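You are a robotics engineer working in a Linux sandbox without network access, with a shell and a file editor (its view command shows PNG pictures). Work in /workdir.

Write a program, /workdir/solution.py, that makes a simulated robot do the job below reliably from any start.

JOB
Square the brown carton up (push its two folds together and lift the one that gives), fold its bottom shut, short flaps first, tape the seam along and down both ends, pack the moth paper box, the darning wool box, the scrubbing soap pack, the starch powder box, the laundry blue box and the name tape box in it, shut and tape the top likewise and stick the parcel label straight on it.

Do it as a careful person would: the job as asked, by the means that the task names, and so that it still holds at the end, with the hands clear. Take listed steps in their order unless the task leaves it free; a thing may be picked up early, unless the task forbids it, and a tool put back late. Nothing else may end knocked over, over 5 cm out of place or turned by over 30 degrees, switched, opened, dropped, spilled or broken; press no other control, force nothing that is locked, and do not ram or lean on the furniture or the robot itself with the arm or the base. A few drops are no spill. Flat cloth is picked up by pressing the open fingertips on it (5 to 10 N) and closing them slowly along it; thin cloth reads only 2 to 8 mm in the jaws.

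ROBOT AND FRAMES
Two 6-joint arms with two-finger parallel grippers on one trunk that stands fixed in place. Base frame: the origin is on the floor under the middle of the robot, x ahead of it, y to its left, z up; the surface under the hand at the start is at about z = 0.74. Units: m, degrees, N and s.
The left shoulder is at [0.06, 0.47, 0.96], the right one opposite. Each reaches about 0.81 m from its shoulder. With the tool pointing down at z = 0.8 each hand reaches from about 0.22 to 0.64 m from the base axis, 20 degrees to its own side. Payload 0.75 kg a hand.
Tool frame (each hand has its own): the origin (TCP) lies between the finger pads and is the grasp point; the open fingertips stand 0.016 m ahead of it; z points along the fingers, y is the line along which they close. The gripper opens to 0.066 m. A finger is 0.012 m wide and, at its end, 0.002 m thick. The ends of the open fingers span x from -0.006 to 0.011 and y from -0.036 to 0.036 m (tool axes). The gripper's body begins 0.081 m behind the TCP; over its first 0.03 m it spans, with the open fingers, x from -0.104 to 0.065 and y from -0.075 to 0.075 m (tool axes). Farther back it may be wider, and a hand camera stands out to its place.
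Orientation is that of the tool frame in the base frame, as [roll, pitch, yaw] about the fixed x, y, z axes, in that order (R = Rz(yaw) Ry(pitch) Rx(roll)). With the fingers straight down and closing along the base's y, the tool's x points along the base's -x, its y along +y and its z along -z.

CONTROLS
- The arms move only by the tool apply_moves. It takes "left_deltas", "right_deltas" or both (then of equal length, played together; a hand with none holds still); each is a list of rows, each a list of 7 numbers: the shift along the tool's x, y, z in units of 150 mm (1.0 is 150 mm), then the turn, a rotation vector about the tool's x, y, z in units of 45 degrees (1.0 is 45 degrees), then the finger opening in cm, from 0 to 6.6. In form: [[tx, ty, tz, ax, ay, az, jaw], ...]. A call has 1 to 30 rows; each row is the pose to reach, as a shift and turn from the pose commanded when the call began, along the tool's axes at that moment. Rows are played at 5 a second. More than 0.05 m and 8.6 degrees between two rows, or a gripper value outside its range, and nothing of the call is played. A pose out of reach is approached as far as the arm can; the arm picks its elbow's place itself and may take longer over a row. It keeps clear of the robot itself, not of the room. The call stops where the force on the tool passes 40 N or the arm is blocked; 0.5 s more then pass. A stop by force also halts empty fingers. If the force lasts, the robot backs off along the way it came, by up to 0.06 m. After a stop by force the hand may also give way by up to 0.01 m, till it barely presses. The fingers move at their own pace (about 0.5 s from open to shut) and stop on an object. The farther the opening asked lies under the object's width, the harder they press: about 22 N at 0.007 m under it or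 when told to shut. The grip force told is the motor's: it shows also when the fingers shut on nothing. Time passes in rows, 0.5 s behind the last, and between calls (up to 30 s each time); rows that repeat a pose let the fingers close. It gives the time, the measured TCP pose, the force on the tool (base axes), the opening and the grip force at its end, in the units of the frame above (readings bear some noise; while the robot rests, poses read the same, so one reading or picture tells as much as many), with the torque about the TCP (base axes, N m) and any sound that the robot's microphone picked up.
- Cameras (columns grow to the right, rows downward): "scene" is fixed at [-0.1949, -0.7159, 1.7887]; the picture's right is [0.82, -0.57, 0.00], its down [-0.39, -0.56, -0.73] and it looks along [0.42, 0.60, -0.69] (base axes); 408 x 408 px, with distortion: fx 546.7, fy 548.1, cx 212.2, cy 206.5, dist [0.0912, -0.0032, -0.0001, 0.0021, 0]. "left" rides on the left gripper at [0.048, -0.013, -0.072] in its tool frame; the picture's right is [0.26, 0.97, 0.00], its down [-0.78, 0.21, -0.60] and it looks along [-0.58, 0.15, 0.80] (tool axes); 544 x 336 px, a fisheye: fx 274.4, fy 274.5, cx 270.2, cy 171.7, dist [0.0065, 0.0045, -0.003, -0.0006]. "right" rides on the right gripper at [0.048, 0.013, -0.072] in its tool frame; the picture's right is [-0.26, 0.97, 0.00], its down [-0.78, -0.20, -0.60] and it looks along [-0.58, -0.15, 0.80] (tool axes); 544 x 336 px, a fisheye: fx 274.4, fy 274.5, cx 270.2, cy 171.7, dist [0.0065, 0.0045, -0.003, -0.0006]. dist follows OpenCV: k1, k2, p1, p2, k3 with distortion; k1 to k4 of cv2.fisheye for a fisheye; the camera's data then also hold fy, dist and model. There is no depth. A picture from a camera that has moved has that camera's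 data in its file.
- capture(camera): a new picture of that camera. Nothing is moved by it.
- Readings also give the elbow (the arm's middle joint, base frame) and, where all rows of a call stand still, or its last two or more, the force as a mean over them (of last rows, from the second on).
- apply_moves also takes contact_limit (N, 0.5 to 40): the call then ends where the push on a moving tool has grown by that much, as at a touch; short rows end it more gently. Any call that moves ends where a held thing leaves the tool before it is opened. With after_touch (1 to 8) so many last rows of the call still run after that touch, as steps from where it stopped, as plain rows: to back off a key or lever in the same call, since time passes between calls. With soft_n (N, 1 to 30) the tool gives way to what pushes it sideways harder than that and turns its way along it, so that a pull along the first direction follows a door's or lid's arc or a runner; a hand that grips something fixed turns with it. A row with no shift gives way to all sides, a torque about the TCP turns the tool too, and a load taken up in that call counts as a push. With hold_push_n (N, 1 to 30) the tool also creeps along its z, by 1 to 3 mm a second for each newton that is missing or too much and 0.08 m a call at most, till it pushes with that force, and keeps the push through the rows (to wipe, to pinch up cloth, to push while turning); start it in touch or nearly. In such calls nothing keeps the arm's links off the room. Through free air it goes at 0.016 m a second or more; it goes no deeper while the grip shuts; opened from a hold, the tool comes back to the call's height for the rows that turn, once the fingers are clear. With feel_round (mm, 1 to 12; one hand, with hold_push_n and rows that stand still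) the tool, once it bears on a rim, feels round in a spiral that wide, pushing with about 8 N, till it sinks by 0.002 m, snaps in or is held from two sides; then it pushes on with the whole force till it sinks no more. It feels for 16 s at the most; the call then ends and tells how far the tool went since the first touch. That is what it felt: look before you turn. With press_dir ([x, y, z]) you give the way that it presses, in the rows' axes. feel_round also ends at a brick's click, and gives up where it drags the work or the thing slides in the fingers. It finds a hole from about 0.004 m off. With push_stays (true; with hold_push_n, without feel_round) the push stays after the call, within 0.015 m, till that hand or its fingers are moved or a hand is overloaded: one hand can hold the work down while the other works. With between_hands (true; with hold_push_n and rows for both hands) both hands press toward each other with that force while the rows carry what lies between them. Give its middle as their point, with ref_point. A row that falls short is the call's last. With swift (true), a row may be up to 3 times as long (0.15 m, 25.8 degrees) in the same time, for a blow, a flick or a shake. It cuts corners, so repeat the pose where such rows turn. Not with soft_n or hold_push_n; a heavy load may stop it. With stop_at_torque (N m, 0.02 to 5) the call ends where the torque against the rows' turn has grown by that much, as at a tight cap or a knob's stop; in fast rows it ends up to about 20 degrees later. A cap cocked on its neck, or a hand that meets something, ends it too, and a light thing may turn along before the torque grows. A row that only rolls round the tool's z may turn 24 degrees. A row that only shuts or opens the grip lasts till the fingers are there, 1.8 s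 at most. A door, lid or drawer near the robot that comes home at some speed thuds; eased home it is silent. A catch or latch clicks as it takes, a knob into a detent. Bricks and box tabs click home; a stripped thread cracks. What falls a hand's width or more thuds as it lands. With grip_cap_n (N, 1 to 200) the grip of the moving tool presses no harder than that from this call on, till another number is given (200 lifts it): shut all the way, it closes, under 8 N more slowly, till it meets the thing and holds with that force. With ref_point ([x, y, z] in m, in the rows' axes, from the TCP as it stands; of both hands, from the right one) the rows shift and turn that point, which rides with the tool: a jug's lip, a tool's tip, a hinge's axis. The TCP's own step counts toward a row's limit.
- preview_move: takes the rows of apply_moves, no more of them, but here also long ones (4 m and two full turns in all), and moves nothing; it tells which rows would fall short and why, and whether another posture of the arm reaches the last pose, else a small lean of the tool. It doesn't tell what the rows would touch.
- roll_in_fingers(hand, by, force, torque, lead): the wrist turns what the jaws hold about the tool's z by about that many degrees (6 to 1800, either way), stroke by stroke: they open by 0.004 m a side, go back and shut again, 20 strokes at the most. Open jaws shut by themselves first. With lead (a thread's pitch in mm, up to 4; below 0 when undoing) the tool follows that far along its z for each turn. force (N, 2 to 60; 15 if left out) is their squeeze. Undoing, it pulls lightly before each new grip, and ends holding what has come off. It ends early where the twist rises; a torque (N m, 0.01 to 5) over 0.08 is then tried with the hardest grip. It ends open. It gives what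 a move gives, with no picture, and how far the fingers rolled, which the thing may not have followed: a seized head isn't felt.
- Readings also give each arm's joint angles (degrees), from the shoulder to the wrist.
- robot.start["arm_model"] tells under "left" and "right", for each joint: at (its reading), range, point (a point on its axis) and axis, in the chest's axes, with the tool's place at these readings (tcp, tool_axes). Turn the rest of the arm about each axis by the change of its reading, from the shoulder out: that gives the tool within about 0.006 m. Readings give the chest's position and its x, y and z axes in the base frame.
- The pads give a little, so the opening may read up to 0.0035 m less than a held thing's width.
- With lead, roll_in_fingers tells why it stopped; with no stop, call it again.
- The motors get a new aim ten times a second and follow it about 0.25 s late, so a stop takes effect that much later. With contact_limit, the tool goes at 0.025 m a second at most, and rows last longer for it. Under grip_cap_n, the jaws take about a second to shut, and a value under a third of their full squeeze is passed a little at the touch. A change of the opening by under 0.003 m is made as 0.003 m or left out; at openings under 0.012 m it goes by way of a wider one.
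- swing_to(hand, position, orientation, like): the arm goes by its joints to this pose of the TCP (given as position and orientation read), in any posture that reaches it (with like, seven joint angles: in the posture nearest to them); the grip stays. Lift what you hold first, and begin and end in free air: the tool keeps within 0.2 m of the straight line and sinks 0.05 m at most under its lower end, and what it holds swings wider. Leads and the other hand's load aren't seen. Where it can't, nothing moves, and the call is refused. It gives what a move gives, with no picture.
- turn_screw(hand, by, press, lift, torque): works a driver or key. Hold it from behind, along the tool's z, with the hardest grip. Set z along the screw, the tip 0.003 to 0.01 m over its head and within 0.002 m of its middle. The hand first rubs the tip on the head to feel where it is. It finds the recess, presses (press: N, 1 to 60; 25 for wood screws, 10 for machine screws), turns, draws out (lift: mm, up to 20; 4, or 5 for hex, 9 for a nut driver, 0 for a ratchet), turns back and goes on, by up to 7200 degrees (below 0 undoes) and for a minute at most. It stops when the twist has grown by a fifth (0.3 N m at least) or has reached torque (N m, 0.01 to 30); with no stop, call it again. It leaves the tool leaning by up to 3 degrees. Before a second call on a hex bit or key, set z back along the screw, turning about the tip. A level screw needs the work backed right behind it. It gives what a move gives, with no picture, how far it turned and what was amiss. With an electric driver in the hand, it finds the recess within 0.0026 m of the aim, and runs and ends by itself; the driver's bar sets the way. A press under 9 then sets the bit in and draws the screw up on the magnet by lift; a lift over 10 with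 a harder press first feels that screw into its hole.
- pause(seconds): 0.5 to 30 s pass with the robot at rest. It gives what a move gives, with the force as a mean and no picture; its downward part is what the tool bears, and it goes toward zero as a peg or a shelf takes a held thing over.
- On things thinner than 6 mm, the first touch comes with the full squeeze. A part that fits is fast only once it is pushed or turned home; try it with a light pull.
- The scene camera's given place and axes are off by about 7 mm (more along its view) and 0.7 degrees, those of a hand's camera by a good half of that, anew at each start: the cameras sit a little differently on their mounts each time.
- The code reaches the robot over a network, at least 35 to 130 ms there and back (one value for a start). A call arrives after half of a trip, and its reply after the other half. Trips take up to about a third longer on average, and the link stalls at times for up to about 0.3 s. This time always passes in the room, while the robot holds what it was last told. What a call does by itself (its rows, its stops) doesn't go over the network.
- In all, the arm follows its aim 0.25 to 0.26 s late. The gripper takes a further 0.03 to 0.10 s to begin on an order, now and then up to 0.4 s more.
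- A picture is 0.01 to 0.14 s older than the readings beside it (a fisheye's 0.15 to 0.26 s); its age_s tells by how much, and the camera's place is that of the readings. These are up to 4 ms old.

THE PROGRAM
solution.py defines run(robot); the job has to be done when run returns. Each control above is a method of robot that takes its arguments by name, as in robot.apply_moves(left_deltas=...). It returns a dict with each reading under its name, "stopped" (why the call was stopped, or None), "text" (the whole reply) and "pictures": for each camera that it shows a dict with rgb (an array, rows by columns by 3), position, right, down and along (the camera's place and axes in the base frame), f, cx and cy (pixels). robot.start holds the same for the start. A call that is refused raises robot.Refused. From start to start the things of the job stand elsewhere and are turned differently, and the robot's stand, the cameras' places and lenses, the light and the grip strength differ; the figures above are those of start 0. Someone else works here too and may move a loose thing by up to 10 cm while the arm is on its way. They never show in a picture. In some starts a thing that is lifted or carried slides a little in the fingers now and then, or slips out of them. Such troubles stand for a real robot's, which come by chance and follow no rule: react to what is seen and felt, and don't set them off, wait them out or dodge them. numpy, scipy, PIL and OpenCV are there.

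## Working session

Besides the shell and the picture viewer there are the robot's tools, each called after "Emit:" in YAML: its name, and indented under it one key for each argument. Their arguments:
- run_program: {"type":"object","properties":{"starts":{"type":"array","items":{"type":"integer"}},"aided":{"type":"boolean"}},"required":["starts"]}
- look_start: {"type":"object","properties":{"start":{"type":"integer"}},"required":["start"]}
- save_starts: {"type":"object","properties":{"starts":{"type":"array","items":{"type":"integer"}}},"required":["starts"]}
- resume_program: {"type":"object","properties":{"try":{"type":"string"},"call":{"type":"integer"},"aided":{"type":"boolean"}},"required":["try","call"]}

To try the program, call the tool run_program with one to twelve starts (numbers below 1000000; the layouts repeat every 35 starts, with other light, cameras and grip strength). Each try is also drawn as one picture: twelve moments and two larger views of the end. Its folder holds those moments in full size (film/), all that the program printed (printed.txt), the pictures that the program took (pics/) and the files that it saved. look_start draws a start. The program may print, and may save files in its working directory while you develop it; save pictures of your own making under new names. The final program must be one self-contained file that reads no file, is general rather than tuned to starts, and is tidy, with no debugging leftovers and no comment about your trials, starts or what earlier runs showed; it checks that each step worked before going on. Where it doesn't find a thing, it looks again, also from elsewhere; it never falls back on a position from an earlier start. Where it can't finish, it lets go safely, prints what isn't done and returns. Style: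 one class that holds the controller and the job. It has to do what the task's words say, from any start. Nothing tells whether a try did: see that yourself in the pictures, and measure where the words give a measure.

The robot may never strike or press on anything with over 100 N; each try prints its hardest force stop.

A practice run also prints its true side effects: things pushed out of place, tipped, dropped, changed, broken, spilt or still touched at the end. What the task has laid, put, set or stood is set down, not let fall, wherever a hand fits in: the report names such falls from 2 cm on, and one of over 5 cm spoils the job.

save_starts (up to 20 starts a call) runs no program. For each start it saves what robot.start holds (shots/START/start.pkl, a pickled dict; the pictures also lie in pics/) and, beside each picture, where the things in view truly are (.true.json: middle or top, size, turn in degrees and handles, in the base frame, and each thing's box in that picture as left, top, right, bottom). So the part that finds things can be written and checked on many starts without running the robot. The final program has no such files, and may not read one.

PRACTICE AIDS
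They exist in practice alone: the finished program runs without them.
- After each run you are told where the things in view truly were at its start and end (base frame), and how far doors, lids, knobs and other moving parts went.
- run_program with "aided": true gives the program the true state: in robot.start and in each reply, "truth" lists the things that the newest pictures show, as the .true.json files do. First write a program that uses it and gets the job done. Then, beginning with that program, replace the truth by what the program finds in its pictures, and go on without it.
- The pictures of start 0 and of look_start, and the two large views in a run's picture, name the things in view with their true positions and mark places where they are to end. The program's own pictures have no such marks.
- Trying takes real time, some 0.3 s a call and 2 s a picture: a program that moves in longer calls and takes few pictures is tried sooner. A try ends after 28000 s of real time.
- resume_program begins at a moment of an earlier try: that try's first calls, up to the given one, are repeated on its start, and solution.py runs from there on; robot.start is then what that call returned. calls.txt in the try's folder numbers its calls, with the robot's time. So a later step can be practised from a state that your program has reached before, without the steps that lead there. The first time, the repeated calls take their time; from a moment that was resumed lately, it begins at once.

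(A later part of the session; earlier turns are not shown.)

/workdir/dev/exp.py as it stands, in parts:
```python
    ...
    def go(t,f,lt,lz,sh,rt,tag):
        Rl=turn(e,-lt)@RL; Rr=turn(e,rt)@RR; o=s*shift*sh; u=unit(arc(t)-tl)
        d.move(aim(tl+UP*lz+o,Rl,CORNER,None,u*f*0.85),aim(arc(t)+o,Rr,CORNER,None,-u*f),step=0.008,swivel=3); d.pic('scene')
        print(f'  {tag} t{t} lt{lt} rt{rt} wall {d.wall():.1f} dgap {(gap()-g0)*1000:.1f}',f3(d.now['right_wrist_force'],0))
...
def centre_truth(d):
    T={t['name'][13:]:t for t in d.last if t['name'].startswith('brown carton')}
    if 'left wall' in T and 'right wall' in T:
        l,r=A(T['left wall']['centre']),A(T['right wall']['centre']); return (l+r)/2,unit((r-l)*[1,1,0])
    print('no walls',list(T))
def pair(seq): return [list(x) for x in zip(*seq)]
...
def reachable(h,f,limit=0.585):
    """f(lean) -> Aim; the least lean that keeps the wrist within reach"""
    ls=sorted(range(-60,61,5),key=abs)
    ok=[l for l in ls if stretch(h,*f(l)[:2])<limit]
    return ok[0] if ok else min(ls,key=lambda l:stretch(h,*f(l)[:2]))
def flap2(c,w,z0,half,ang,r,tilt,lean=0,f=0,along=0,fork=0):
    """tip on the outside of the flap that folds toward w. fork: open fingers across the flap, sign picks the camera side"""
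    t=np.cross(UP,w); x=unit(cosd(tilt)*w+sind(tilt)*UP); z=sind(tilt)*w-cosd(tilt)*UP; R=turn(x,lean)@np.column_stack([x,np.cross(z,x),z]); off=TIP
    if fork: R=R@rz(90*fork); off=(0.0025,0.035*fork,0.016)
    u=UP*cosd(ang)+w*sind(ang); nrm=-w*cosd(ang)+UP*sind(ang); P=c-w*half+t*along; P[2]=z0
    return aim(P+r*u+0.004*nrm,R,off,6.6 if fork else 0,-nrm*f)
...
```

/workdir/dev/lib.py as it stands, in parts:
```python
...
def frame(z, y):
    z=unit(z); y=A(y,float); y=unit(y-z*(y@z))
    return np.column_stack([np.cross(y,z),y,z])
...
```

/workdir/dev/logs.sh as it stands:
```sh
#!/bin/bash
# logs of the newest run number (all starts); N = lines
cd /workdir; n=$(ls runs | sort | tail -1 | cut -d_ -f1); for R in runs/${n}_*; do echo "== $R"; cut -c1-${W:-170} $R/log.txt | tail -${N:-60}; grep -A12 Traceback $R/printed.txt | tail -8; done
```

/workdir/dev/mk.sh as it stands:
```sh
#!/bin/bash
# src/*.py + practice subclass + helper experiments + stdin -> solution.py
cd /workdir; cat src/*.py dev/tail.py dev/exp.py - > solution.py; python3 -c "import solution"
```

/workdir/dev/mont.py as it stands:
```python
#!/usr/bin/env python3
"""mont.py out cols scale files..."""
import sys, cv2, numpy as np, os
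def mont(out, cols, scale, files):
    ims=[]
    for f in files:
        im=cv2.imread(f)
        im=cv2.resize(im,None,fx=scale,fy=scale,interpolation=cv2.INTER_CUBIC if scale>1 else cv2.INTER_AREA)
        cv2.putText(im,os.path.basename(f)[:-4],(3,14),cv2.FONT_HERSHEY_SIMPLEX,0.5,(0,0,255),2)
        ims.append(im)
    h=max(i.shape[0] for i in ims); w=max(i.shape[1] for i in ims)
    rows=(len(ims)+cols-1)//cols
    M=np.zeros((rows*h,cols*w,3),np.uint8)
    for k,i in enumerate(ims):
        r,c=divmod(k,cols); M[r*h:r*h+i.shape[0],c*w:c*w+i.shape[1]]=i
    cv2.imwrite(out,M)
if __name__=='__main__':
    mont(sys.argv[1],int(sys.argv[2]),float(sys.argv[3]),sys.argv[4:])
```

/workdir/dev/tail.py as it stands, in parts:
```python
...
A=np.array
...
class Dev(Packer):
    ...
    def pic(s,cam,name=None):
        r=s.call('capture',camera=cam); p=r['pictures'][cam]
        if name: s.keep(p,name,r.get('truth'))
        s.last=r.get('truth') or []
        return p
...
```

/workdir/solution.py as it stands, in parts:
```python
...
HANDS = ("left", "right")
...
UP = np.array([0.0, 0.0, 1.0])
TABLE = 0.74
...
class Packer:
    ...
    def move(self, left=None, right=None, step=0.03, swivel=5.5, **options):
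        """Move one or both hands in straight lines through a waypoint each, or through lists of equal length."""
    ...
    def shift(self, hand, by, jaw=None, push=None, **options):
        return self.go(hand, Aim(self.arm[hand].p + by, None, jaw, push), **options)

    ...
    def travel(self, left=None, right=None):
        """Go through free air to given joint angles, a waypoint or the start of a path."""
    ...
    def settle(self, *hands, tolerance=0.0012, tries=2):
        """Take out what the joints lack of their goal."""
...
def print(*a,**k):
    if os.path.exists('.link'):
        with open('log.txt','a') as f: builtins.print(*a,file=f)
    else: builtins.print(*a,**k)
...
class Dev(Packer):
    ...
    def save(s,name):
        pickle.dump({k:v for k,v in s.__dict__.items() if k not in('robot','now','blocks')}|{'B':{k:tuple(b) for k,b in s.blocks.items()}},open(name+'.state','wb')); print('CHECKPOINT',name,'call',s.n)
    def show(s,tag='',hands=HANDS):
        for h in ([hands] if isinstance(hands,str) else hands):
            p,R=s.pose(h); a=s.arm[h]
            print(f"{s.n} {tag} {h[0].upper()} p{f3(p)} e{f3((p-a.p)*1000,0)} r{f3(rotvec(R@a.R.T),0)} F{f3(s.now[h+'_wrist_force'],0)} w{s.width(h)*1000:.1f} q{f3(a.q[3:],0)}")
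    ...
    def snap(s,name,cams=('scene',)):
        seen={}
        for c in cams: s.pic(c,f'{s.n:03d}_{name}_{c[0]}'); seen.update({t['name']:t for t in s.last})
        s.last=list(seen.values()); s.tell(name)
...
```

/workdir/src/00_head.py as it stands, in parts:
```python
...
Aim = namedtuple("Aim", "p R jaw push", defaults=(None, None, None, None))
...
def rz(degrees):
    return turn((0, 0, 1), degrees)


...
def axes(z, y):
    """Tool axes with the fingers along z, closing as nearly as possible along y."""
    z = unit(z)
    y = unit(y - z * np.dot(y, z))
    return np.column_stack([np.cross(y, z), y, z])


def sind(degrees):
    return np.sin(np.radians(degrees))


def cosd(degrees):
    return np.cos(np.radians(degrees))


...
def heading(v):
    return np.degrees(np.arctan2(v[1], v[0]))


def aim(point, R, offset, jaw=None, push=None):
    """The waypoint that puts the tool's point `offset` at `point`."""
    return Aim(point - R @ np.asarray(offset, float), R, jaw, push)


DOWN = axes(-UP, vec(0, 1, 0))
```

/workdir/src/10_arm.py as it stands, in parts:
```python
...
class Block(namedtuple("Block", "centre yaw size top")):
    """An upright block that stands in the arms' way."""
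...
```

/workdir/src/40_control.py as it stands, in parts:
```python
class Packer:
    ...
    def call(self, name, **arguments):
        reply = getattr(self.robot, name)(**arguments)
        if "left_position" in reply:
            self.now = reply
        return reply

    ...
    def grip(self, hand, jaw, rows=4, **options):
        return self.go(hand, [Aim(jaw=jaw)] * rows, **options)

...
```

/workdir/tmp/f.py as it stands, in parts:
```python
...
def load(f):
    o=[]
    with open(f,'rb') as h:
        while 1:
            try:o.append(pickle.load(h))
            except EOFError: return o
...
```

```bash
cd /workdir && cat > src/20_camera.py <<'E'


# ---------------------------------------------------------------- cameras

def camera_axes(picture):
    return np.column_stack([picture["right"], picture["down"], picture["along"]])


def project(picture, points):
    """Pixels of points given in the base frame."""
    x, y, z = np.moveaxis((np.asarray(points) - picture["position"]) @ camera_axes(picture), -1, 0)
    k = picture["dist"]
    if picture["model"] == "fisheye":
        radius = np.hypot(x, y) + 1e-12
        angle = np.minimum(np.arctan2(radius, z), 1.5)
        scale = angle * np.polyval([*k[3::-1], 1], angle ** 2) / radius
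        x, y = x * scale, y * scale
    else:
        x, y = x / z, y / z
        square = x * x + y * y
        scale = np.polyval([k[4], k[1], k[0], 1], square)
        x, y = (x * scale + 2 * k[2] * x * y + k[3] * (square + 2 * x * x),
                y * scale + 2 * k[3] * x * y + k[2] * (square + 2 * y * y))
    return np.stack([picture["f"] * x + picture["cx"], picture["fy"] * y + picture["cy"]], axis=-1)


def rays(picture, pixels):
    """Directions of pixels in the base frame."""
    pixels = np.asarray(pixels, float).reshape(-1, 1, 2)
    K = np.array([[picture["f"], 0, picture["cx"]], [0, picture["fy"], picture["cy"]], [0, 0, 1]])
    undistort = cv2.fisheye.undistortPoints if picture["model"] == "fisheye" else cv2.undistortPoints
    flat = undistort(pixels, K, np.asarray(picture["dist"], float)).reshape(-1, 2)
    directions = np.column_stack([flat, np.ones(len(flat))]) @ camera_axes(picture).T
    return directions / np.linalg.norm(directions, axis=1, keepdims=True)


def on_plane(picture, pixels, z):
    directions = rays(picture, pixels)
    return picture["position"] + directions * ((z - picture["position"][2]) / directions[:, 2:])


def sample(image, pixels):
    """Colours at pixels of any shape; zero outside the picture."""
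    grid = np.asarray(pixels, np.float32).reshape(pixels.shape[0], -1, 2)
    return cv2.remap(image, grid, None, cv2.INTER_LINEAR).reshape(pixels.shape[:-1] + image.shape[2:])
E
cat > dev/off.py <<'E'
"""offline access to the program's pieces"""
import glob,json,pickle,sys
exec(''.join(open(f).read() for f in sorted(glob.glob('/workdir/src/*.py'))+['/workdir/dev/tail.py','/workdir/dev/exp.py']))
def start(n): return pickle.load(open(f'/workdir/shots/{n}/start.pkl','rb'))
def things(n):
    T={}
    for c in ('scene','left','right'):
        for t in json.load(open(f'/workdir/shots/{n}/pics/000_{c}.true.json'))['things']: T[t['name']]=t
    return T
def loadpic(path):
    p=json.load(open(path[:-4]+'.json'))
    for k in ['position','right','down','along','dist']: p[k]=A(p[k])
    p['rgb']=cv2.imread(path)[:,:,::-1].copy(); return p
def topview(p,z=0.74,x=(0.0,0.95),y=(-0.7,0.7),res=0.004):
    X,Y=np.meshgrid(np.arange(x[1],x[0],-res),np.arange(y[1],y[0],-res),indexing='ij')
    return sample(p['rgb'],project(p,np.stack([X,Y,np.full_like(X,z)],-1))), (lambda q:(int(round((y[1]-q[1])/res)),int(round((x[1]-q[0])/res))))
def tile(ims,cols,path='/workdir/tmp/m.png'):
    h=max(i.shape[0] for i in ims); w=max(i.shape[1] for i in ims); out=np.zeros((h*-(-len(ims)//cols),w*cols,3),np.uint8)
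    for k,i in enumerate(ims): out[k//cols*h:k//cols*h+i.shape[0],k%cols*w:k%cols*w+i.shape[1]]=i
    cv2.imwrite(path,out[:,:,::-1])
E
cat > tmp/a.py <<'E'
exec(open('/workdir/dev/off.py').read())
ims=[]
for n in range(35):
    im,px=topview(start(n)['pictures']['scene'],res=0.0046); im=im.copy()
    for x in (0.2,0.4,0.6,0.8):
        for y in np.arange(-0.6,0.61,0.2): cv2.circle(im,px((x,y)),1,(255,0,255),-1)
    cv2.putText(im,str(n),(3,14),0,0.5,(255,0,0),2); ims.append(im)
tile(ims,5)
E
python3 tmp/a.py
```

```text
(no output)
```

View /workdir/tmp/m.png

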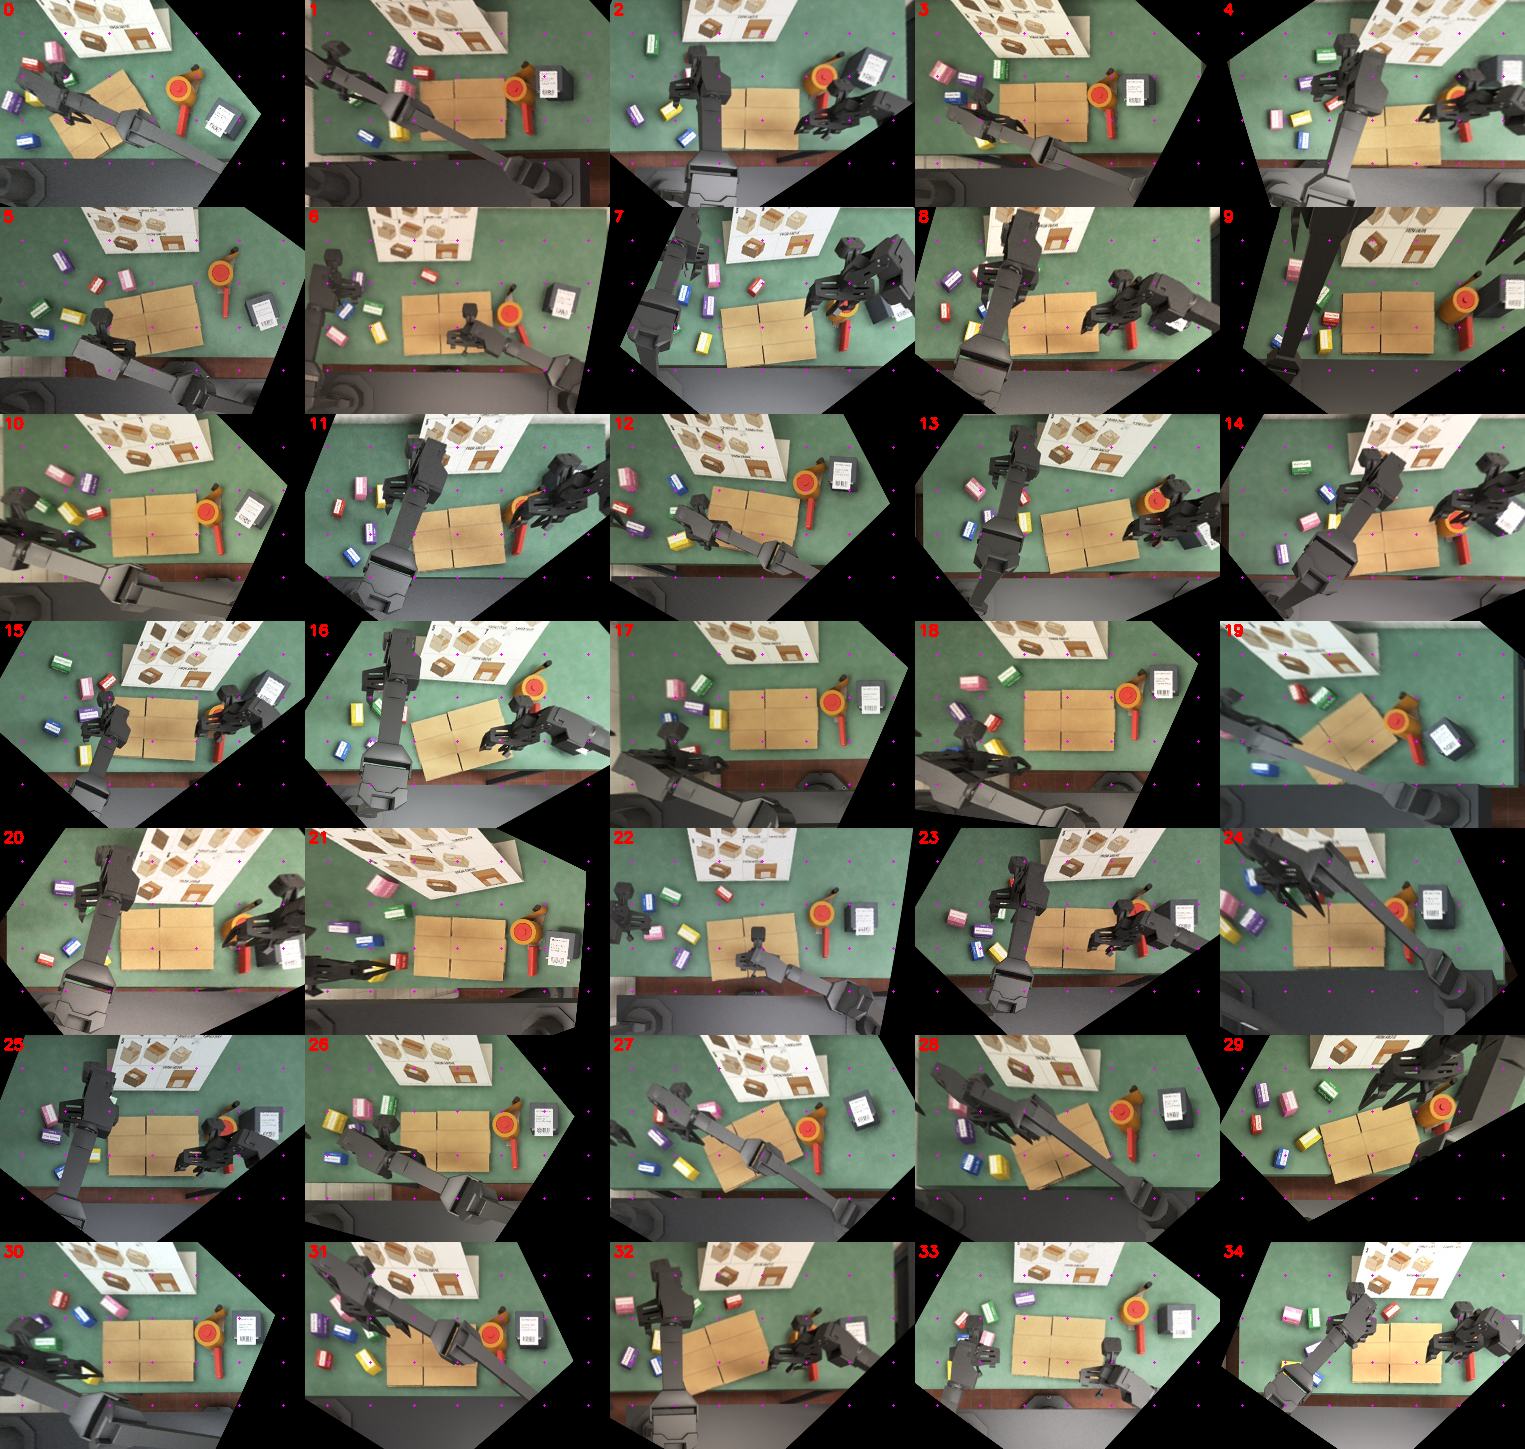

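```bash
cd /workdir; sed -n '/^def run/,$p' runs/007_start36/solution.py | tail -12;  sed -n '/^def run/,$p' runs/008_start36/solution.py; cat >> dev/exp.py <<'E'
def long_flaps(d,c,s,z0):
    n=np.cross(UP,s)
    Lf=lambda a,r,t,l,f=0:flap2(c,-n,z0,0.0835,a,r,t,l,f,LA,1); Rf=lambda a,r,t,f=0:flap2(c,n,z0,0.0835,a,r,t,RL_,f,RA)
    LA,RA,RL_=-0.045,0.0,0
    l=reachable('left',lambda l:Lf(-25,0.075,20,l)); l=np.sign(l)*max(abs(l),40); print('lean',l)
    path=[(Lf(a,0.055,20-a*0.1,l,6*(a>0)),Rf(a+8*(a<80),0.055,35,6*(a>0))) for a in range(0,91,15)]
    d.travel(*pair([(Lf(-10,0.14,20,l),Rf(-30,0.1,35))]+path)); d.move(Lf(-20,0.065,20,l),Rf(-20,0.065,35)); d.settle(*HANDS)
    for k in (slice(0,3),slice(3,5),slice(5,7)):
        d.move(*pair(path[k]),step=0.012); d.snap('long'); d.show()
    d.go('left',Lf(90,0.05,0,l,10),step=0.01); d.snap('both'); d.show()
    d.shift('right',0.06*UP,push=ZERO); d.snap('alone'); d.show()
E
dev/mk.sh <<'E'
def run(robot):
    d=Dev(robot,'041_start5/short'); c,s=centre_truth(d); z0=TABLE+0.186
    long_flaps(d,c,s,z0); d.save('long')
E
```

```text
    d.snap('b',['scene','left','right'])
    d.save('b')
    for y in (-0.205,-0.2,-0.195,-0.19,-0.185):
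        d.move(right=(tip([0.45,y,z],RR),RR),step=0.004)
    d.show('left'); d.snap('c',['scene','right'])
    for a in (4,8,14,22,30,40):
        t=np.radians(a); d.move(right=(tip([0.45,-0.035+0.02-0.17*np.cos(t),z+0.17*np.sin(t)],RR),RR),step=0.006)
        d.show('left'); d.snap('d%d'%a,['scene'])
    d.snap('e',['right','left'])
    d.save('e')
    d.rel('right',[0,-0.04,0.02]); d.snap('f',['scene'])
    d.call('pause',seconds=10); d.snap('f',['scene'])
def run(robot):
    d=Dev(robot)
    d.swing('left',[0.42,0.22,1.0],framex([0,-0.8,-0.6],[0,0.6,-0.8]))
    G=Rz(4); c=A([0.474,-0.297,0.769]); R=G@DOWN
    p=c+G@A([-0.055,-0.0175,-0.003])
    d.swing('right',p+[0,0,0.1],R); d.move(right=(p+[0,0,0.04],R)); d.snap('a',['right'])
    d.move(right=(p-[0,0,0.004],R),step=0.01); d.grip('right',0,6); d.snap('b',['right'])
    d.rel('right',[0,0,0.03],step=0.005); d.snap('c',['right'])
    d.rel('right',[0,0,0.1],step=0.01); d.snap('d',['right','left'])
    r=d.call('pause',seconds=3); d.show('right'); d.snap('d',['right'])
    d.save('lift')
```

Emit:
resume_program:
  try: "041_start5"
  call: 96
  aided: true

```text
start 5: the program ran to its end; ended at 214 s after 17 calls; force stops 0; side effects: post carton left bottom is still touched; post carton front bottom is still touched; post carton back bottom is still touched; picture: runs/043_start5/film.png
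truly, at the start (base frame, m): brown carton middle [0.403, 0.074, 0.742], turned -79.0 degrees; moth paper box middle [0.477, 0.498, 0.752], turned 127.0 degrees; brown carton inside top [0.359, 0.066, 0.828], turned -79.0 degrees; darning wool box middle [0.687, 0.393, 0.755], turned 31.0 degrees; scrubbing soap pack middle [0.443, 0.347, 0.757], turned 75.0 degrees; starch powder box middle [0.604, 0.106, 0.759], turned -163.0 degrees; laundry blue box middle [0.366, 0.48, 0.755], turned -98.0 degrees; name tape box middle [0.585, 0.244, 0.753], turned 147.0 degrees; parcel label middle [0.446, -0.499, 0.815], turned -71.0 degrees; brown carton front bottom flap middle [0.311, 0.057, 0.742], turned to 0.0 degrees (shut 90.0, open 0.0); brown carton left bottom flap middle [0.308, 0.092, 0.749], turned to 0.0 degrees (shut 90.0, open 0.0); brown carton back bottom flap middle [0.342, -0.11, 0.752], turned to 0.0 degrees (shut 90.0, open 0.0); brown carton left wall middle [0.396, 0.109, 0.749], turned to 2.0 degrees (shut 90.0, open 0.0); brown carton back wall middle [0.434, -0.093, 0.752], turned to 178.0 degrees (shut 90.0, open 0.0); brown carton left top flap middle [0.485, 0.125, 0.749], turned to 0.0 degrees (shut 90.0, open 0.0); brown carton front top flap middle [0.495, 0.092, 0.742], turned to 0.0 degrees (shut 90.0, open 0.0)
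truly, at the end (base frame, m): brown carton middle [0.403, -0.02, 0.876], turned -59.0 degrees; moth paper box middle [0.477, 0.498, 0.752], turned 127.0 degrees; brown carton inside top [0.477, 0.025, 0.921], turned -59.0 degrees; darning wool box middle [0.687, 0.393, 0.755], turned 31.0 degrees; scrubbing soap pack middle [0.443, 0.347, 0.757], turned 75.0 degrees; starch powder box middle [0.604, 0.106, 0.759], turned -163.0 degrees; laundry blue box middle [0.366, 0.48, 0.755], turned -98.0 degrees; name tape box middle [0.585, 0.244, 0.753], turned 147.0 degrees; parcel label middle [0.446, -0.499, 0.815], turned -71.0 degrees; brown carton left bottom flap middle [0.437, 0.089, 0.924], turned to 89.5 degrees (shut 90.0, open 0.0); brown carton front bottom flap middle [0.402, -0.02, 0.97], turned to -1.4 degrees (shut 90.0, open 0.0); brown carton left wall middle [0.416, 0.126, 0.876], turned to 87.7 degrees (shut 90.0, open 0.0); brown carton back bottom flap middle [0.518, 0.042, 0.932], turned to 83.9 degrees (shut 90.0, open 0.0); brown carton right bottom flap middle [0.521, -0.045, 0.924], turned to 89.6 degrees (shut 90.0, open 0.0); brown carton back wall middle [0.555, 0.064, 0.876], turned to 92.3 degrees (shut 90.0, open 0.0); brown carton left top flap middle [0.416, 0.126, 0.787], turned to 0.0 degrees (shut 90.0, open 0.0)
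truly, parts that move: brown carton front bottom flap turns from 90 (shut) to 0 (open) degrees: 0 at the start, -1.4 to 12.9 on the way, -1.4 at the end; brown carton left bottom flap turns from 90 (shut) to 0 (open) degrees: 0 at the start, 0 to 140.4 on the way, 89.5 at the end; brown carton back bottom flap turns from 90 (shut) to 0 (open) degrees: 0 at the start, 0 to 86.1 on the way, 83.9 at the end; brown carton left wall turns from 90 (shut) to 0 (open) degrees: 2 at the start, 2 to 89.2 on the way, 87.7 at the end; brown carton back wall turns from 90 (shut) to 0 (open) degrees: 178 at the start, 90.8 to 178 on the way, 92.3 at the end; brown carton left top flap turns from 90 (shut) to 0 (open) degrees: 0 at the start, 0 to 0 on the way, 0 at the end; brown carton front top flap turns from 90 (shut) to 0 (open) degrees: 0 at the start, -2.1 to 0 on the way, -2 at the end; brown carton right bottom flap turns from 90 (shut) to 0 (open) degrees: 0 at the start, 0 to 144.6 on the way, 89.6 at the end
```

```bash
cd /workdir && W=260 dev/logs.sh; R=$(ls -d runs/* | tail -1); python3 dev/mont.py tmp/m.png 5 0.7 $R/[0-9]*_s.png
```

```text
== runs/043_start5
lean 45
  !! 96 left REACH
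  !! 100 left REACH
   T long C[0.353 -0.026 0.876] yaw-73.0 tilt90 babo=32 bawa=91 frbo=13 frto=-0 in[0.436 0.000 0.921] y-73 lebo=85 lewa=89 ribo=87
105  L p[0.442 0.066 0.995] e[9 9 -3] r[0 0 1] F[10 -0 2] w66.1 q[49 70 -63]
105  R p[0.330 0.005 0.980] e[-9 2 -4] r[0 1 0] F[-9 -7 1] w0.0 q[145 -72 78]
   T long C[0.384 -0.025 0.876] yaw-63.0 tilt90 babo=64 bawa=92 frbo=5 frto=-1 in[0.461 0.015 0.921] y-63 lebo=87 lewa=88 ribo=89
107  L p[0.423 0.068 0.975] e[13 11 -3] r[1 -0 1] F[8 -0 3] w66.1 q[50 62 -69]
107  R p[0.345 0.004 0.952] e[-13 1 -10] r[-1 1 1] F[-6 -5 3] w0.0 q[145 -69 78]
   T long C[0.391 -0.022 0.876] yaw-62.0 tilt90 babo=83 bawa=92 frbo=2 frto=-2 in[0.468 0.019 0.921] y-62 lebo=89 lewa=88 ribo=90
109  L p[0.403 0.060 0.947] e[3 3 -3] r[1 -0 0] F[4 -1 3] w66.1 q[52 56 -75]
109  R p[0.353 0.004 0.936] e[-10 2 -5] r[-0 1 0] F[-3 -3 4] w0.0 q[145 -66 80]
   T both C[0.396 -0.020 0.876] yaw-62.0 tilt90 babo=85 bawa=92 frbo=-1 frto=-2 in[0.472 0.021 0.921] y-62 lebo=90 lewa=88 ribo=90
111  L p[0.397 0.058 0.933] e[-4 1 -10] r[2 0 -1] F[1 -3 3] w65.8 q[51 45 -83]
111  R p[0.355 0.004 0.936] e[-9 2 -6] r[-0 1 0] F[-0 0 2] w0.0 q[145 -66 80]
   T alone C[0.403 -0.020 0.876] yaw-59.0 tilt90 babo=84 bawa=92 frbo=-1 in[0.477 0.025 0.921] y-59 lebo=90 leto=0 lewa=88 ribo=90
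113  L p[0.398 0.058 0.933] e[-4 1 -10] r[1 0 -1] F[2 -2 2] w65.5 q[51 45 -83]
113  R p[0.362 0.004 1.000] e[-2 1 -2] r[-0 1 -0] F[-1 -0 -3] w0.0 q[147 -75 74]
CHECKPOINT long call 113
```

View /workdir/tmp/m.png

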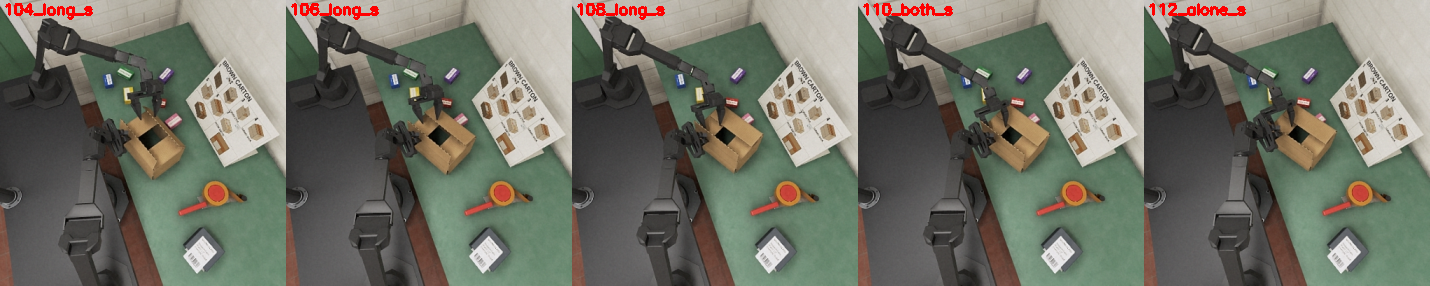

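```bash
cd /workdir; python3 - <<'E'
s=open('dev/exp.py').read(); s=s[:s.index('def long_flaps')]
s+='''def edge_aim(c,w,z0,back,ang,f=0,lean=45,depth=0.02,along=0,r=0.085,half=0.0835,cam=1):
    """closed fingers lean toward `back`; their side bears on the top edge of the flap that folds toward w"""
    z=-back*sind(lean)-UP*cosd(lean); y=np.cross(UP,back)*cam; R=axes(z,y)
    u=UP*cosd(ang)+w*sind(ang); P=c-w*half-back*along; P[2]=z0
    k=np.clip((ang-35)/45,0,1)
    edge=P+r*u+z*depth/cosd(lean)-w*(0.004+0.42*depth/cosd(lean))
    face=P+0.06*u+0.003*(-w*cosd(ang)+UP*sind(ang))
    return aim(edge+k*(face-edge),R,TIP,0,f*(w*cosd(ang)*0.6-UP*max(sind(ang),0.3)))
def fork_aim(c,s,along,z,f=0,jaw=6.6,lean=45):
    P=c+along*s; P[2]=z; return aim(P,axes(s*sind(lean)-UP*cosd(lean),np.cross(UP,-s)),TIP,jaw,-UP*f)
def long_flaps(d,c,s,z0,hold=10):
    n=np.cross(UP,s); both=lambda a,f=0,**k:[edge_aim(c,-n,z0,-s,a,f,**k),edge_aim(c,n,z0,s,a,f,cam=1,**k)]
    path=[both(a,6*(a>0)) for a in range(0,91,10)]
    d.travel(*pair([both(-10,r=0.15)]+path)); d.move(*both(-10)); d.settle(*HANDS)
    for k in (slice(0,4),slice(4,7),slice(7,10)):
        d.move(*pair(path[k]),step=0.012); d.snap('long'); d.show()
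    d.call('pause',seconds=hold); d.snap('held')
    d.move(*pair([both(a) for a in (80,70,60,50,40,30)]+[both(20,r=0.15)]),step=0.015); d.snap('free')
'''
open('dev/exp.py','w').write(s)
E
dev/mk.sh <<'E'
def run(robot):
    d=Dev(robot,'041_start5/short'); c,s=centre_truth(d); z0=TABLE+0.186
    long_flaps(d,c,s,z0); d.shift('right',A([0,-0.15,0.03])); d.pic('scene'); c,s=centre_truth(d)
    d.go('left',[fork_aim(c,s,-0.05,z0+0.11),fork_aim(c,s,-0.05,z0+0.08)]); d.settle('left')
    d.go('left',fork_aim(c,s,-0.05,z0+0.04,6),step=0.01); d.snap('fork'); d.show('','left')
    d.go('left',fork_aim(c,s,-0.05,z0+0.008,14,4.5),step=0.01); d.snap('fork'); d.show('','left')
    d.go('left',fork_aim(c,s,-0.05,z0+0.006,22,4.5),step=0.01); d.snap('fork'); d.show('','left')
    d.save('long')
E
```

```text
(no output)
```

Emit:
resume_program:
  try: "041_start5"
  call: 96
  aided: true

```text
start 5: the program ran to its end; ended at 223 s after 26 calls; force stops 0; side effects: post carton back bottom is still touched; post carton front bottom is still touched; picture: runs/044_start5/film.png
truly, at the start (base frame, m): brown carton middle [0.403, 0.074, 0.742], turned -79.0 degrees; moth paper box middle [0.477, 0.498, 0.752], turned 127.0 degrees; brown carton inside top [0.359, 0.066, 0.828], turned -79.0 degrees; darning wool box middle [0.687, 0.393, 0.755], turned 31.0 degrees; scrubbing soap pack middle [0.443, 0.347, 0.757], turned 75.0 degrees; starch powder box middle [0.604, 0.106, 0.759], turned -163.0 degrees; laundry blue box middle [0.366, 0.48, 0.755], turned -98.0 degrees; name tape box middle [0.585, 0.244, 0.753], turned 147.0 degrees; parcel label middle [0.446, -0.499, 0.815], turned -71.0 degrees; brown carton front bottom flap middle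 [0.311, 0.057, 0.742], turned to 0.0 degrees (shut 90.0, open 0.0); brown carton left bottom flap middle [0.308, 0.092, 0.749], turned to 0.0 degrees (shut 90.0, open 0.0); brown carton back bottom flap middle [0.342, -0.11, 0.752], turned to 0.0 degrees (shut 90.0, open 0.0); brown carton left wall middle [0.396, 0.109, 0.749], turned to 2.0 degrees (shut 90.0, open 0.0); brown carton back wall middle [0.434, -0.093, 0.752], turned to 178.0 degrees (shut 90.0, open 0.0); brown carton left top flap middle [0.485, 0.125, 0.749], turned to 0.0 degrees (shut 90.0, open 0.0); brown carton front top flap middle [0.495, 0.092, 0.742], turned to 0.0 degrees (shut 90.0, open 0.0)
truly, at the end (base frame, m): brown carton middle [0.325, 0.0, 0.876], turned -88.0 degrees; moth paper box middle [0.477, 0.498, 0.752], turned 127.0 degrees; brown carton inside top [0.412, 0.004, 0.921], turned -88.0 degrees; darning wool box middle [0.687, 0.393, 0.755], turned 31.0 degrees; scrubbing soap pack middle [0.443, 0.347, 0.757], turned 75.0 degrees; starch powder box middle [0.604, 0.106, 0.759], turned -163.0 degrees; laundry blue box middle [0.366, 0.48, 0.755], turned -98.0 degrees; name tape box middle [0.585, 0.244, 0.753], turned 147.0 degrees; parcel label middle [0.446, -0.499, 0.815], turned -71.0 degrees; brown carton left bottom flap middle [0.409, 0.082, 0.923], turned to 90.0 degrees (shut 90.0, open 0.0); brown carton back bottom flap middle [0.456, 0.006, 0.927], turned to 90.3 degrees (shut 90.0, open 0.0); brown carton front bottom flap middle [0.368, 0.002, 0.927], turned to 89.6 degrees (shut 90.0, open 0.0); brown carton back wall middle [0.499, 0.008, 0.876], turned to 89.9 degrees (shut 90.0, open 0.0); brown carton right bottom flap middle [0.415, -0.075, 0.923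], turned to 90.0 degrees (shut 90.0, open 0.0); brown carton back top flap middle [0.498, 0.008, 0.783], turned to 0.8 degrees (shut 90.0, open 0.0); brown carton front top flap middle [0.326, 0.0, 0.783], turned to 0.4 degrees (shut 90.0, open 0.0)
truly, parts that move: brown carton front bottom flap turns from 90 (shut) to 0 (open) degrees: 0 at the start, 0 to 90.3 on the way, 89.6 at the end; brown carton left bottom flap turns from 90 (shut) to 0 (open) degrees: 0 at the start, 0 to 90 on the way, 90 at the end; brown carton back bottom flap turns from 90 (shut) to 0 (open) degrees: 0 at the start, 0 to 90.3 on the way, 90.3 at the end; brown carton left wall turns from 90 (shut) to 0 (open) degrees: 2 at the start, 2 to 90.3 on the way, 90.1 at the end; brown carton back wall turns from 90 (shut) to 0 (open) degrees: 178 at the start, 89.7 to 178 on the way, 89.9 at the end; brown carton left top flap turns from 90 (shut) to 0 (open) degrees: 0 at the start, 0 to 0 on the way, 0 at the end; brown carton front top flap turns from 90 (shut) to 0 (open) degrees: 0 at the start, 0 to 1.2 on the way, 0.4 at the end; brown carton right bottom flap turns from 90 (shut) to 0 (open) degrees: 87.4 at the start, 87.2 to 90 on the way, 90 at the end
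```

```bash
cd /workdir && W=260 dev/logs.sh; R=$(ls -d runs/* | tail -1); python3 dev/mont.py tmp/m.png 4 0.7 $R/[0-9]*_s.png
```

```text
== runs/044_start5
  !! 96 left REACH
  !! 98 left REACH
   T long C[0.326 0.002 0.876] yaw-88.0 tilt90 babo=28 bawa=91 frbo=31 in[0.413 0.005 0.921] y-88 lebo=86 lewa=89 ribo=87 riwa=89
103  L p[0.468 0.002 0.994] e[7 6 5] r[-0 -0 1] F[7 -1 3] w0.0 q[40 57 115]
103  R p[0.344 0.010 0.990] e[-3 1 1] r[-0 0 0] F[-7 -3 2] w0.0 q[42 43 115]
   T long C[0.327 0.002 0.876] yaw-88.0 tilt90 babo=57 bawa=90 frbo=59 in[0.414 0.005 0.921] y-88 lebo=88 lewa=90 ribo=88 riwa=90
105  L p[0.437 0.007 0.967] e[4 -0 3] r[-0 -1 0] F[6 -3 4] w0.0 q[44 50 109]
105  R p[0.365 0.006 0.967] e[-9 8 3] r[0 -0 1] F[-4 1 8] w0.0 q[46 43 109]
   T long C[0.327 0.001 0.876] yaw-88.0 tilt90 babo=83 bawa=90 frbo=90 in[0.414 0.005 0.921] y-88 lebo=90 lewa=90 ribo=90 riwa=90
107  L p[0.432 0.019 0.938] e[5 3 -0] r[0 -0 1] F[1 0 6] w0.0 q[48 47 104]
107  R p[0.378 -0.008 0.942] e[-2 3 4] r[0 0 0] F[-1 -1 10] w0.0 q[50 41 103]
   T held C[0.327 0.001 0.876] yaw-88.0 tilt90 babo=86 bawa=90 frbo=90 in[0.414 0.005 0.921] y-88 lebo=90 lewa=90 ribo=90 riwa=90
   T free C[0.328 0.000 0.876] yaw-88.0 tilt90 babo=50 bawa=90 frbo=53 in[0.414 0.003 0.921] y-88 lebo=88 lewa=90 ribo=88 riwa=90
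   T fork C[0.328 0.000 0.876] yaw-88.0 tilt90 babo=52 bawa=90 frbo=56 in[0.414 0.003 0.921] y-88 lebo=88 leto=0 lewa=90 ribo=88
118  L p[0.411 0.068 0.970] e[-1 1 -6] r[1 0 -0] F[1 0 4] w66.1 q[48 48 103]
   T fork C[0.325 0.000 0.876] yaw-88.0 tilt90 babo=87 bawa=90 frbo=87 in[0.412 0.004 0.921] y-88 lebo=90 leto=0 lewa=90 ribo=90
120  L p[0.411 0.070 0.934] e[-2 3 -9] r[1 0 -0] F[2 -0 9] w45.2 q[51 45 97]
   T fork C[0.325 0.000 0.876] yaw-88.0 tilt90 babo=90 bawa=90 frbo=90 in[0.412 0.004 0.921] y-88 lebo=90 leto=0 lewa=90 ribo=90
122  L p[0.410 0.070 0.931] e[-2 3 -11] r[1 -0 -1] F[-0 1 16] w44.9 q[52 44 97]
CHECKPOINT long call 122
```

View /workdir/tmp/m.png

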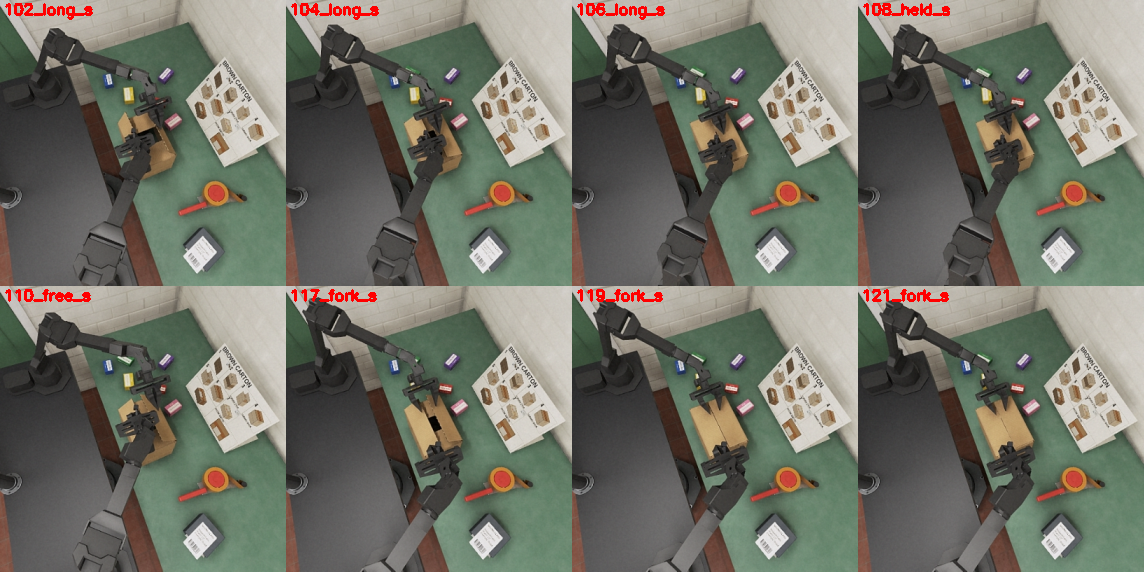

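```bash
cd /workdir; cat >> dev/exp.py <<'E'
def gunK(b=41): u=A([-cosd(b),0,sind(b)]); v=A([0,1.,0]); return np.column_stack([u,v,np.cross(u,v)])
def gun_aim(roller,t,alpha,push=None,b=41,L=0.194,jaw=0):
    u=-(cosd(alpha)*t+sind(alpha)*UP); v=-sind(alpha)*t+cosd(alpha)*UP; G=np.column_stack([u,v,np.cross(u,v)])
    return Aim(A(roller)-u*L,G@gunK(b).T,jaw,push)
def pick_gun(d,centre,yaw,u=-0.055):
    G=rz(yaw); R=G@DOWN; p=A(centre)+G@A([u,-0.0175,-0.003])
    d.travel(right=Aim(p+0.14*UP,R,6.6)); d.settle('right'); d.snap('above',['right']); d.go('right',Aim(p+0.04*UP)); d.settle('right'); d.go('right',Aim(p),step=0.01); d.settle('right'); d.grip('right',0,6); d.show('grip','right')
    a=d.arm['right']; K=gunK(); a.load=(3.5,0.085*K[:,0]); a.held=A([(0.2,0,0),(0.1,0.07,0),(0.1,-0.045,0),(-0.1,0,0)])@K.T
    d.shift('right',0.05*UP,step=0.006); d.shift('right',0.16*UP,step=0.012); d.show('lifted','right')
def others(d): return [t for t in d.last if not t['name'].startswith(('brown carton','goal')) and not t['name'].endswith(('box','pack','label','feeder'))]
E
dev/mk.sh <<'E'
def run(robot):
    d=Dev(robot,'044_start5/long'); z0=TABLE+0.186; c=A([0.412,0.004,0]); s=rz(-88)[:,0]; t=-s
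    d.blocks['carton']=Block(c,heading(s),(0.25,0.18),0.93)
    pick_gun(d,[0.593,-0.318,0.769],-2); d.snap('lifted',['scene','right']); print(others(d))
    P=lambda a,z:c+a*s+UP*z; g=lambda a,z,al,f=ZERO:gun_aim(P(a,z),t,al,f)
    wall=[g(0.134,z,135,t*5) for z in (0.87,0.89,0.91,0.926)]; top=[g(0.131,0.935,130,4*t-4*UP)]+[g(a,0.94,120,-7*UP) for a in (0.122,0.1,0.07,0.04)]
    d.travel(right=[g(0.19,0.95,135)]+wall+top); d.go('right',g(0.165,0.87,135)); d.settle('right'); d.snap('ready',['scene','right']); print(others(d)); d.save('gun')
    d.go('right',g(0.134,0.87,135),step=0.006)
    for k,w in enumerate(wall+top):
        d.go('right',w,step=0.006); d.show('','right')
        if k%2==0: d.snap('t%d'%k,['scene','right']); print(others(d))
    d.snap('end',['left']); d.save('laid'); d.shift('right',0.08*UP,push=ZERO,step=0.01); d.show('','right'); d.snap('up',['scene','right','left'])
E
```

```text
(no output)
```

Emit:
resume_program:
  try: "044_start5"
  call: 122
  aided: true

```text
start 5: the program crashed; ended at 246 s after 16 calls; force stops 0; side effects: post carton back bottom is still touched; post carton front bottom is still touched; post gun is still touched; picture: runs/045_start5/film.png
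truly, at the start (base frame, m): brown carton middle [0.403, 0.074, 0.742], turned -79.0 degrees; moth paper box middle [0.477, 0.498, 0.752], turned 127.0 degrees; brown carton inside top [0.359, 0.066, 0.828], turned -79.0 degrees; darning wool box middle [0.687, 0.393, 0.755], turned 31.0 degrees; scrubbing soap pack middle [0.443, 0.347, 0.757], turned 75.0 degrees; starch powder box middle [0.604, 0.106, 0.759], turned -163.0 degrees; laundry blue box middle [0.366, 0.48, 0.755], turned -98.0 degrees; name tape box middle [0.585, 0.244, 0.753], turned 147.0 degrees; parcel label middle [0.446, -0.499, 0.815], turned -71.0 degrees; brown carton front bottom flap middle [0.311, 0.057, 0.742], turned to 0.0 degrees (shut 90.0, open 0.0); brown carton left bottom flap middle [0.308, 0.092, 0.749], turned to 0.0 degrees (shut 90.0, open 0.0); brown carton back bottom flap middle [0.342, -0.11, 0.752], turned to 0.0 degrees (shut 90.0, open 0.0); brown carton left wall middle [0.396, 0.109, 0.749], turned to 2.0 degrees (shut 90.0, open 0.0); brown carton back wall middle [0.434, -0.093, 0.752], turned to 178.0 degrees (shut 90.0, open 0.0); brown carton left top flap middle [0.485, 0.125, 0.749], turned to 0.0 degrees (shut 90.0, open 0.0); brown carton front top flap middle [0.495, 0.092, 0.742], turned to 0.0 degrees (shut 90.0, open 0.0)
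truly, at the end (base frame, m): brown carton middle [0.325, 0.0, 0.876], turned -88.0 degrees; moth paper box middle [0.477, 0.498, 0.752], turned 127.0 degrees; brown carton inside top [0.412, 0.004, 0.921], turned -88.0 degrees; darning wool box middle [0.687, 0.393, 0.755], turned 31.0 degrees; scrubbing soap pack middle [0.443, 0.347, 0.757], turned 75.0 degrees; starch powder box middle [0.604, 0.106, 0.759], turned -163.0 degrees; laundry blue box middle [0.366, 0.48, 0.755], turned -98.0 degrees; name tape box middle [0.585, 0.244, 0.753], turned 147.0 degrees; parcel label middle [0.446, -0.499, 0.815], turned -71.0 degrees; brown carton left bottom flap middle [0.409, 0.082, 0.923], turned to 90.0 degrees (shut 90.0, open 0.0); brown carton back bottom flap middle [0.456, 0.006, 0.927], turned to 90.3 degrees (shut 90.0, open 0.0); brown carton front bottom flap middle [0.368, 0.002, 0.927], turned to 89.6 degrees (shut 90.0, open 0.0); red tape gun middle [0.531, -0.473, 1.268], turned -16.0 degrees; brown carton back wall middle [0.499, 0.008, 0.876], turned to 89.9 degrees (shut 90.0, open 0.0); brown carton right bottom flap middle [0.415, -0.075, 0.923], turned to 90.0 degrees (shut 90.0, open 0.0); brown carton back top flap middle [0.498, 0.008, 0.783], turned to 0.8 degrees (shut 90.0, open 0.0)
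truly, parts that move: brown carton front bottom flap turns from 90 (shut) to 0 (open) degrees: 0 at the start, 0 to 90.3 on the way, 89.6 at the end; brown carton left bottom flap turns from 90 (shut) to 0 (open) degrees: 0 at the start, 0 to 90 on the way, 90 at the end; brown carton back bottom flap turns from 90 (shut) to 0 (open) degrees: 0 at the start, 0 to 90.3 on the way, 90.3 at the end; brown carton left wall turns from 90 (shut) to 0 (open) degrees: 2 at the start, 2 to 90.3 on the way, 90.1 at the end; brown carton back wall turns from 90 (shut) to 0 (open) degrees: 178 at the start, 89.7 to 178 on the way, 89.9 at the end; brown carton left top flap turns from 90 (shut) to 0 (open) degrees: 0 at the start, 0 to 0 on the way, 0 at the end; brown carton front top flap turns from 90 (shut) to 0 (open) degrees: 0 at the start, -0.1 to 1.2 on the way, -0.1 at the end; brown carton right bottom flap turns from 90 (shut) to 0 (open) degrees: 87.4 at the start, 87.2 to 90 on the way, 90 at the end
Traceback (most recent call last):
  File "solution.py", line 655, in run
    d.travel(right=[g(0.19,0.95,135)]+wall+top); d.go('right',g(0.165,0.87,135)); d.settle('right'); d.snap('ready',['scene','right']); print(others(d)); d.save('gun')
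    ~~~~~~~~^^^^^^^^^^^^^^^^^^^^^^^^^^^^^^^^^^^
  File "solution.py", line 404, in travel
    self.swing(hand, corner)
    ~~~~~~~~~~^^^^^^^^^^^^^^
  File "solution.py", line 425, in swing
    self.call("swing_to", hand=hand, position=arm.command[0].tolist(), like=np.insert(q, 2, 0).tolist(),
    ~~~~~~~~~^^^^^^^^^^^^^^^^^^^^^^^^^^^^^^^^^^^^^^^^^^^^^^^^^^^^^^^^^^^^^^^^^^^^^^^^^^^^^^^^^^^^^^^^^^^
  File "solution.py", line 472, in call
    r=Packer.call(s,name,**kw); s.n+=1; s.note(r)
  File "solution.py", line 243, in call
    reply = getattr(self.robot, name)(**arguments)
Refused: it found no way there; nothing moved
```

```bash
cd /workdir && W=230 dev/logs.sh; R=$(ls -d runs/* | tail -1); python3 dev/mont.py tmp/m.png 4 0.9 $R/[0-9]*_s.png
```

```text
== runs/045_start5
   T above C[0.325 0.000 0.876] yaw-88.0 tilt90 babo=90 bato=1 bawa=90 frbo=90 in[0.412 0.004 0.921] y-88 lebo=90 ribo=90
132 grip R p[0.535 -0.335 0.765] e[-2 -2 -1] r[0 0 -0] F[1 0 0] w21.7 q[0 55 18]
134 lifted R p[0.537 -0.337 0.974] e[-0 -4 -2] r[0 0 0] F[1 1 -6] w21.7 q[0 87 18]
   T lifted C[0.325 0.000 0.876] yaw-88.0 tilt90 G[0.589 -0.321 0.938] yaw0.0 tilt40 h[[0.516, -0.338, 0.997]] babo=90 bato=1 bawa=90 frbo=90 in[0.412 0.004 0.921] y-88 lebo=90 ribo=90
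[{'name': 'red tape gun', 'centre': [0.589, -0.321, 0.938], 'size': [0.307, 0.125, 0.058], 'yaw': 0.0, 'tilt': 40, 'foot_top_z': [0.817, 1.058], 'handles': [[0.516, -0.338, 0.997]]}]
  File "solution.py", line 655, in run
    d.travel(right=[g(0.19,0.95,135)]+wall+top); d.go('right',g(0.165,0.87,135)); d.settle('right'); d.snap('ready',['scene','right']); print(others(d)); d.save('gun')
    ~~~~~~~~^^^^^^^^^^^^^^^^^^^^^^^^^^^^^^^^^^^
  File "solution.py", line 404, in travel
    self.swing(hand, corner)
    ~~~~~~~~~~^^^^^^^^^^^^^^
  File "solution.py", line 425, in swing
    self.call("swing_to", hand=hand, position=arm.command[0].tolist(), like=np.insert(q, 2, 0).tolist(),
```

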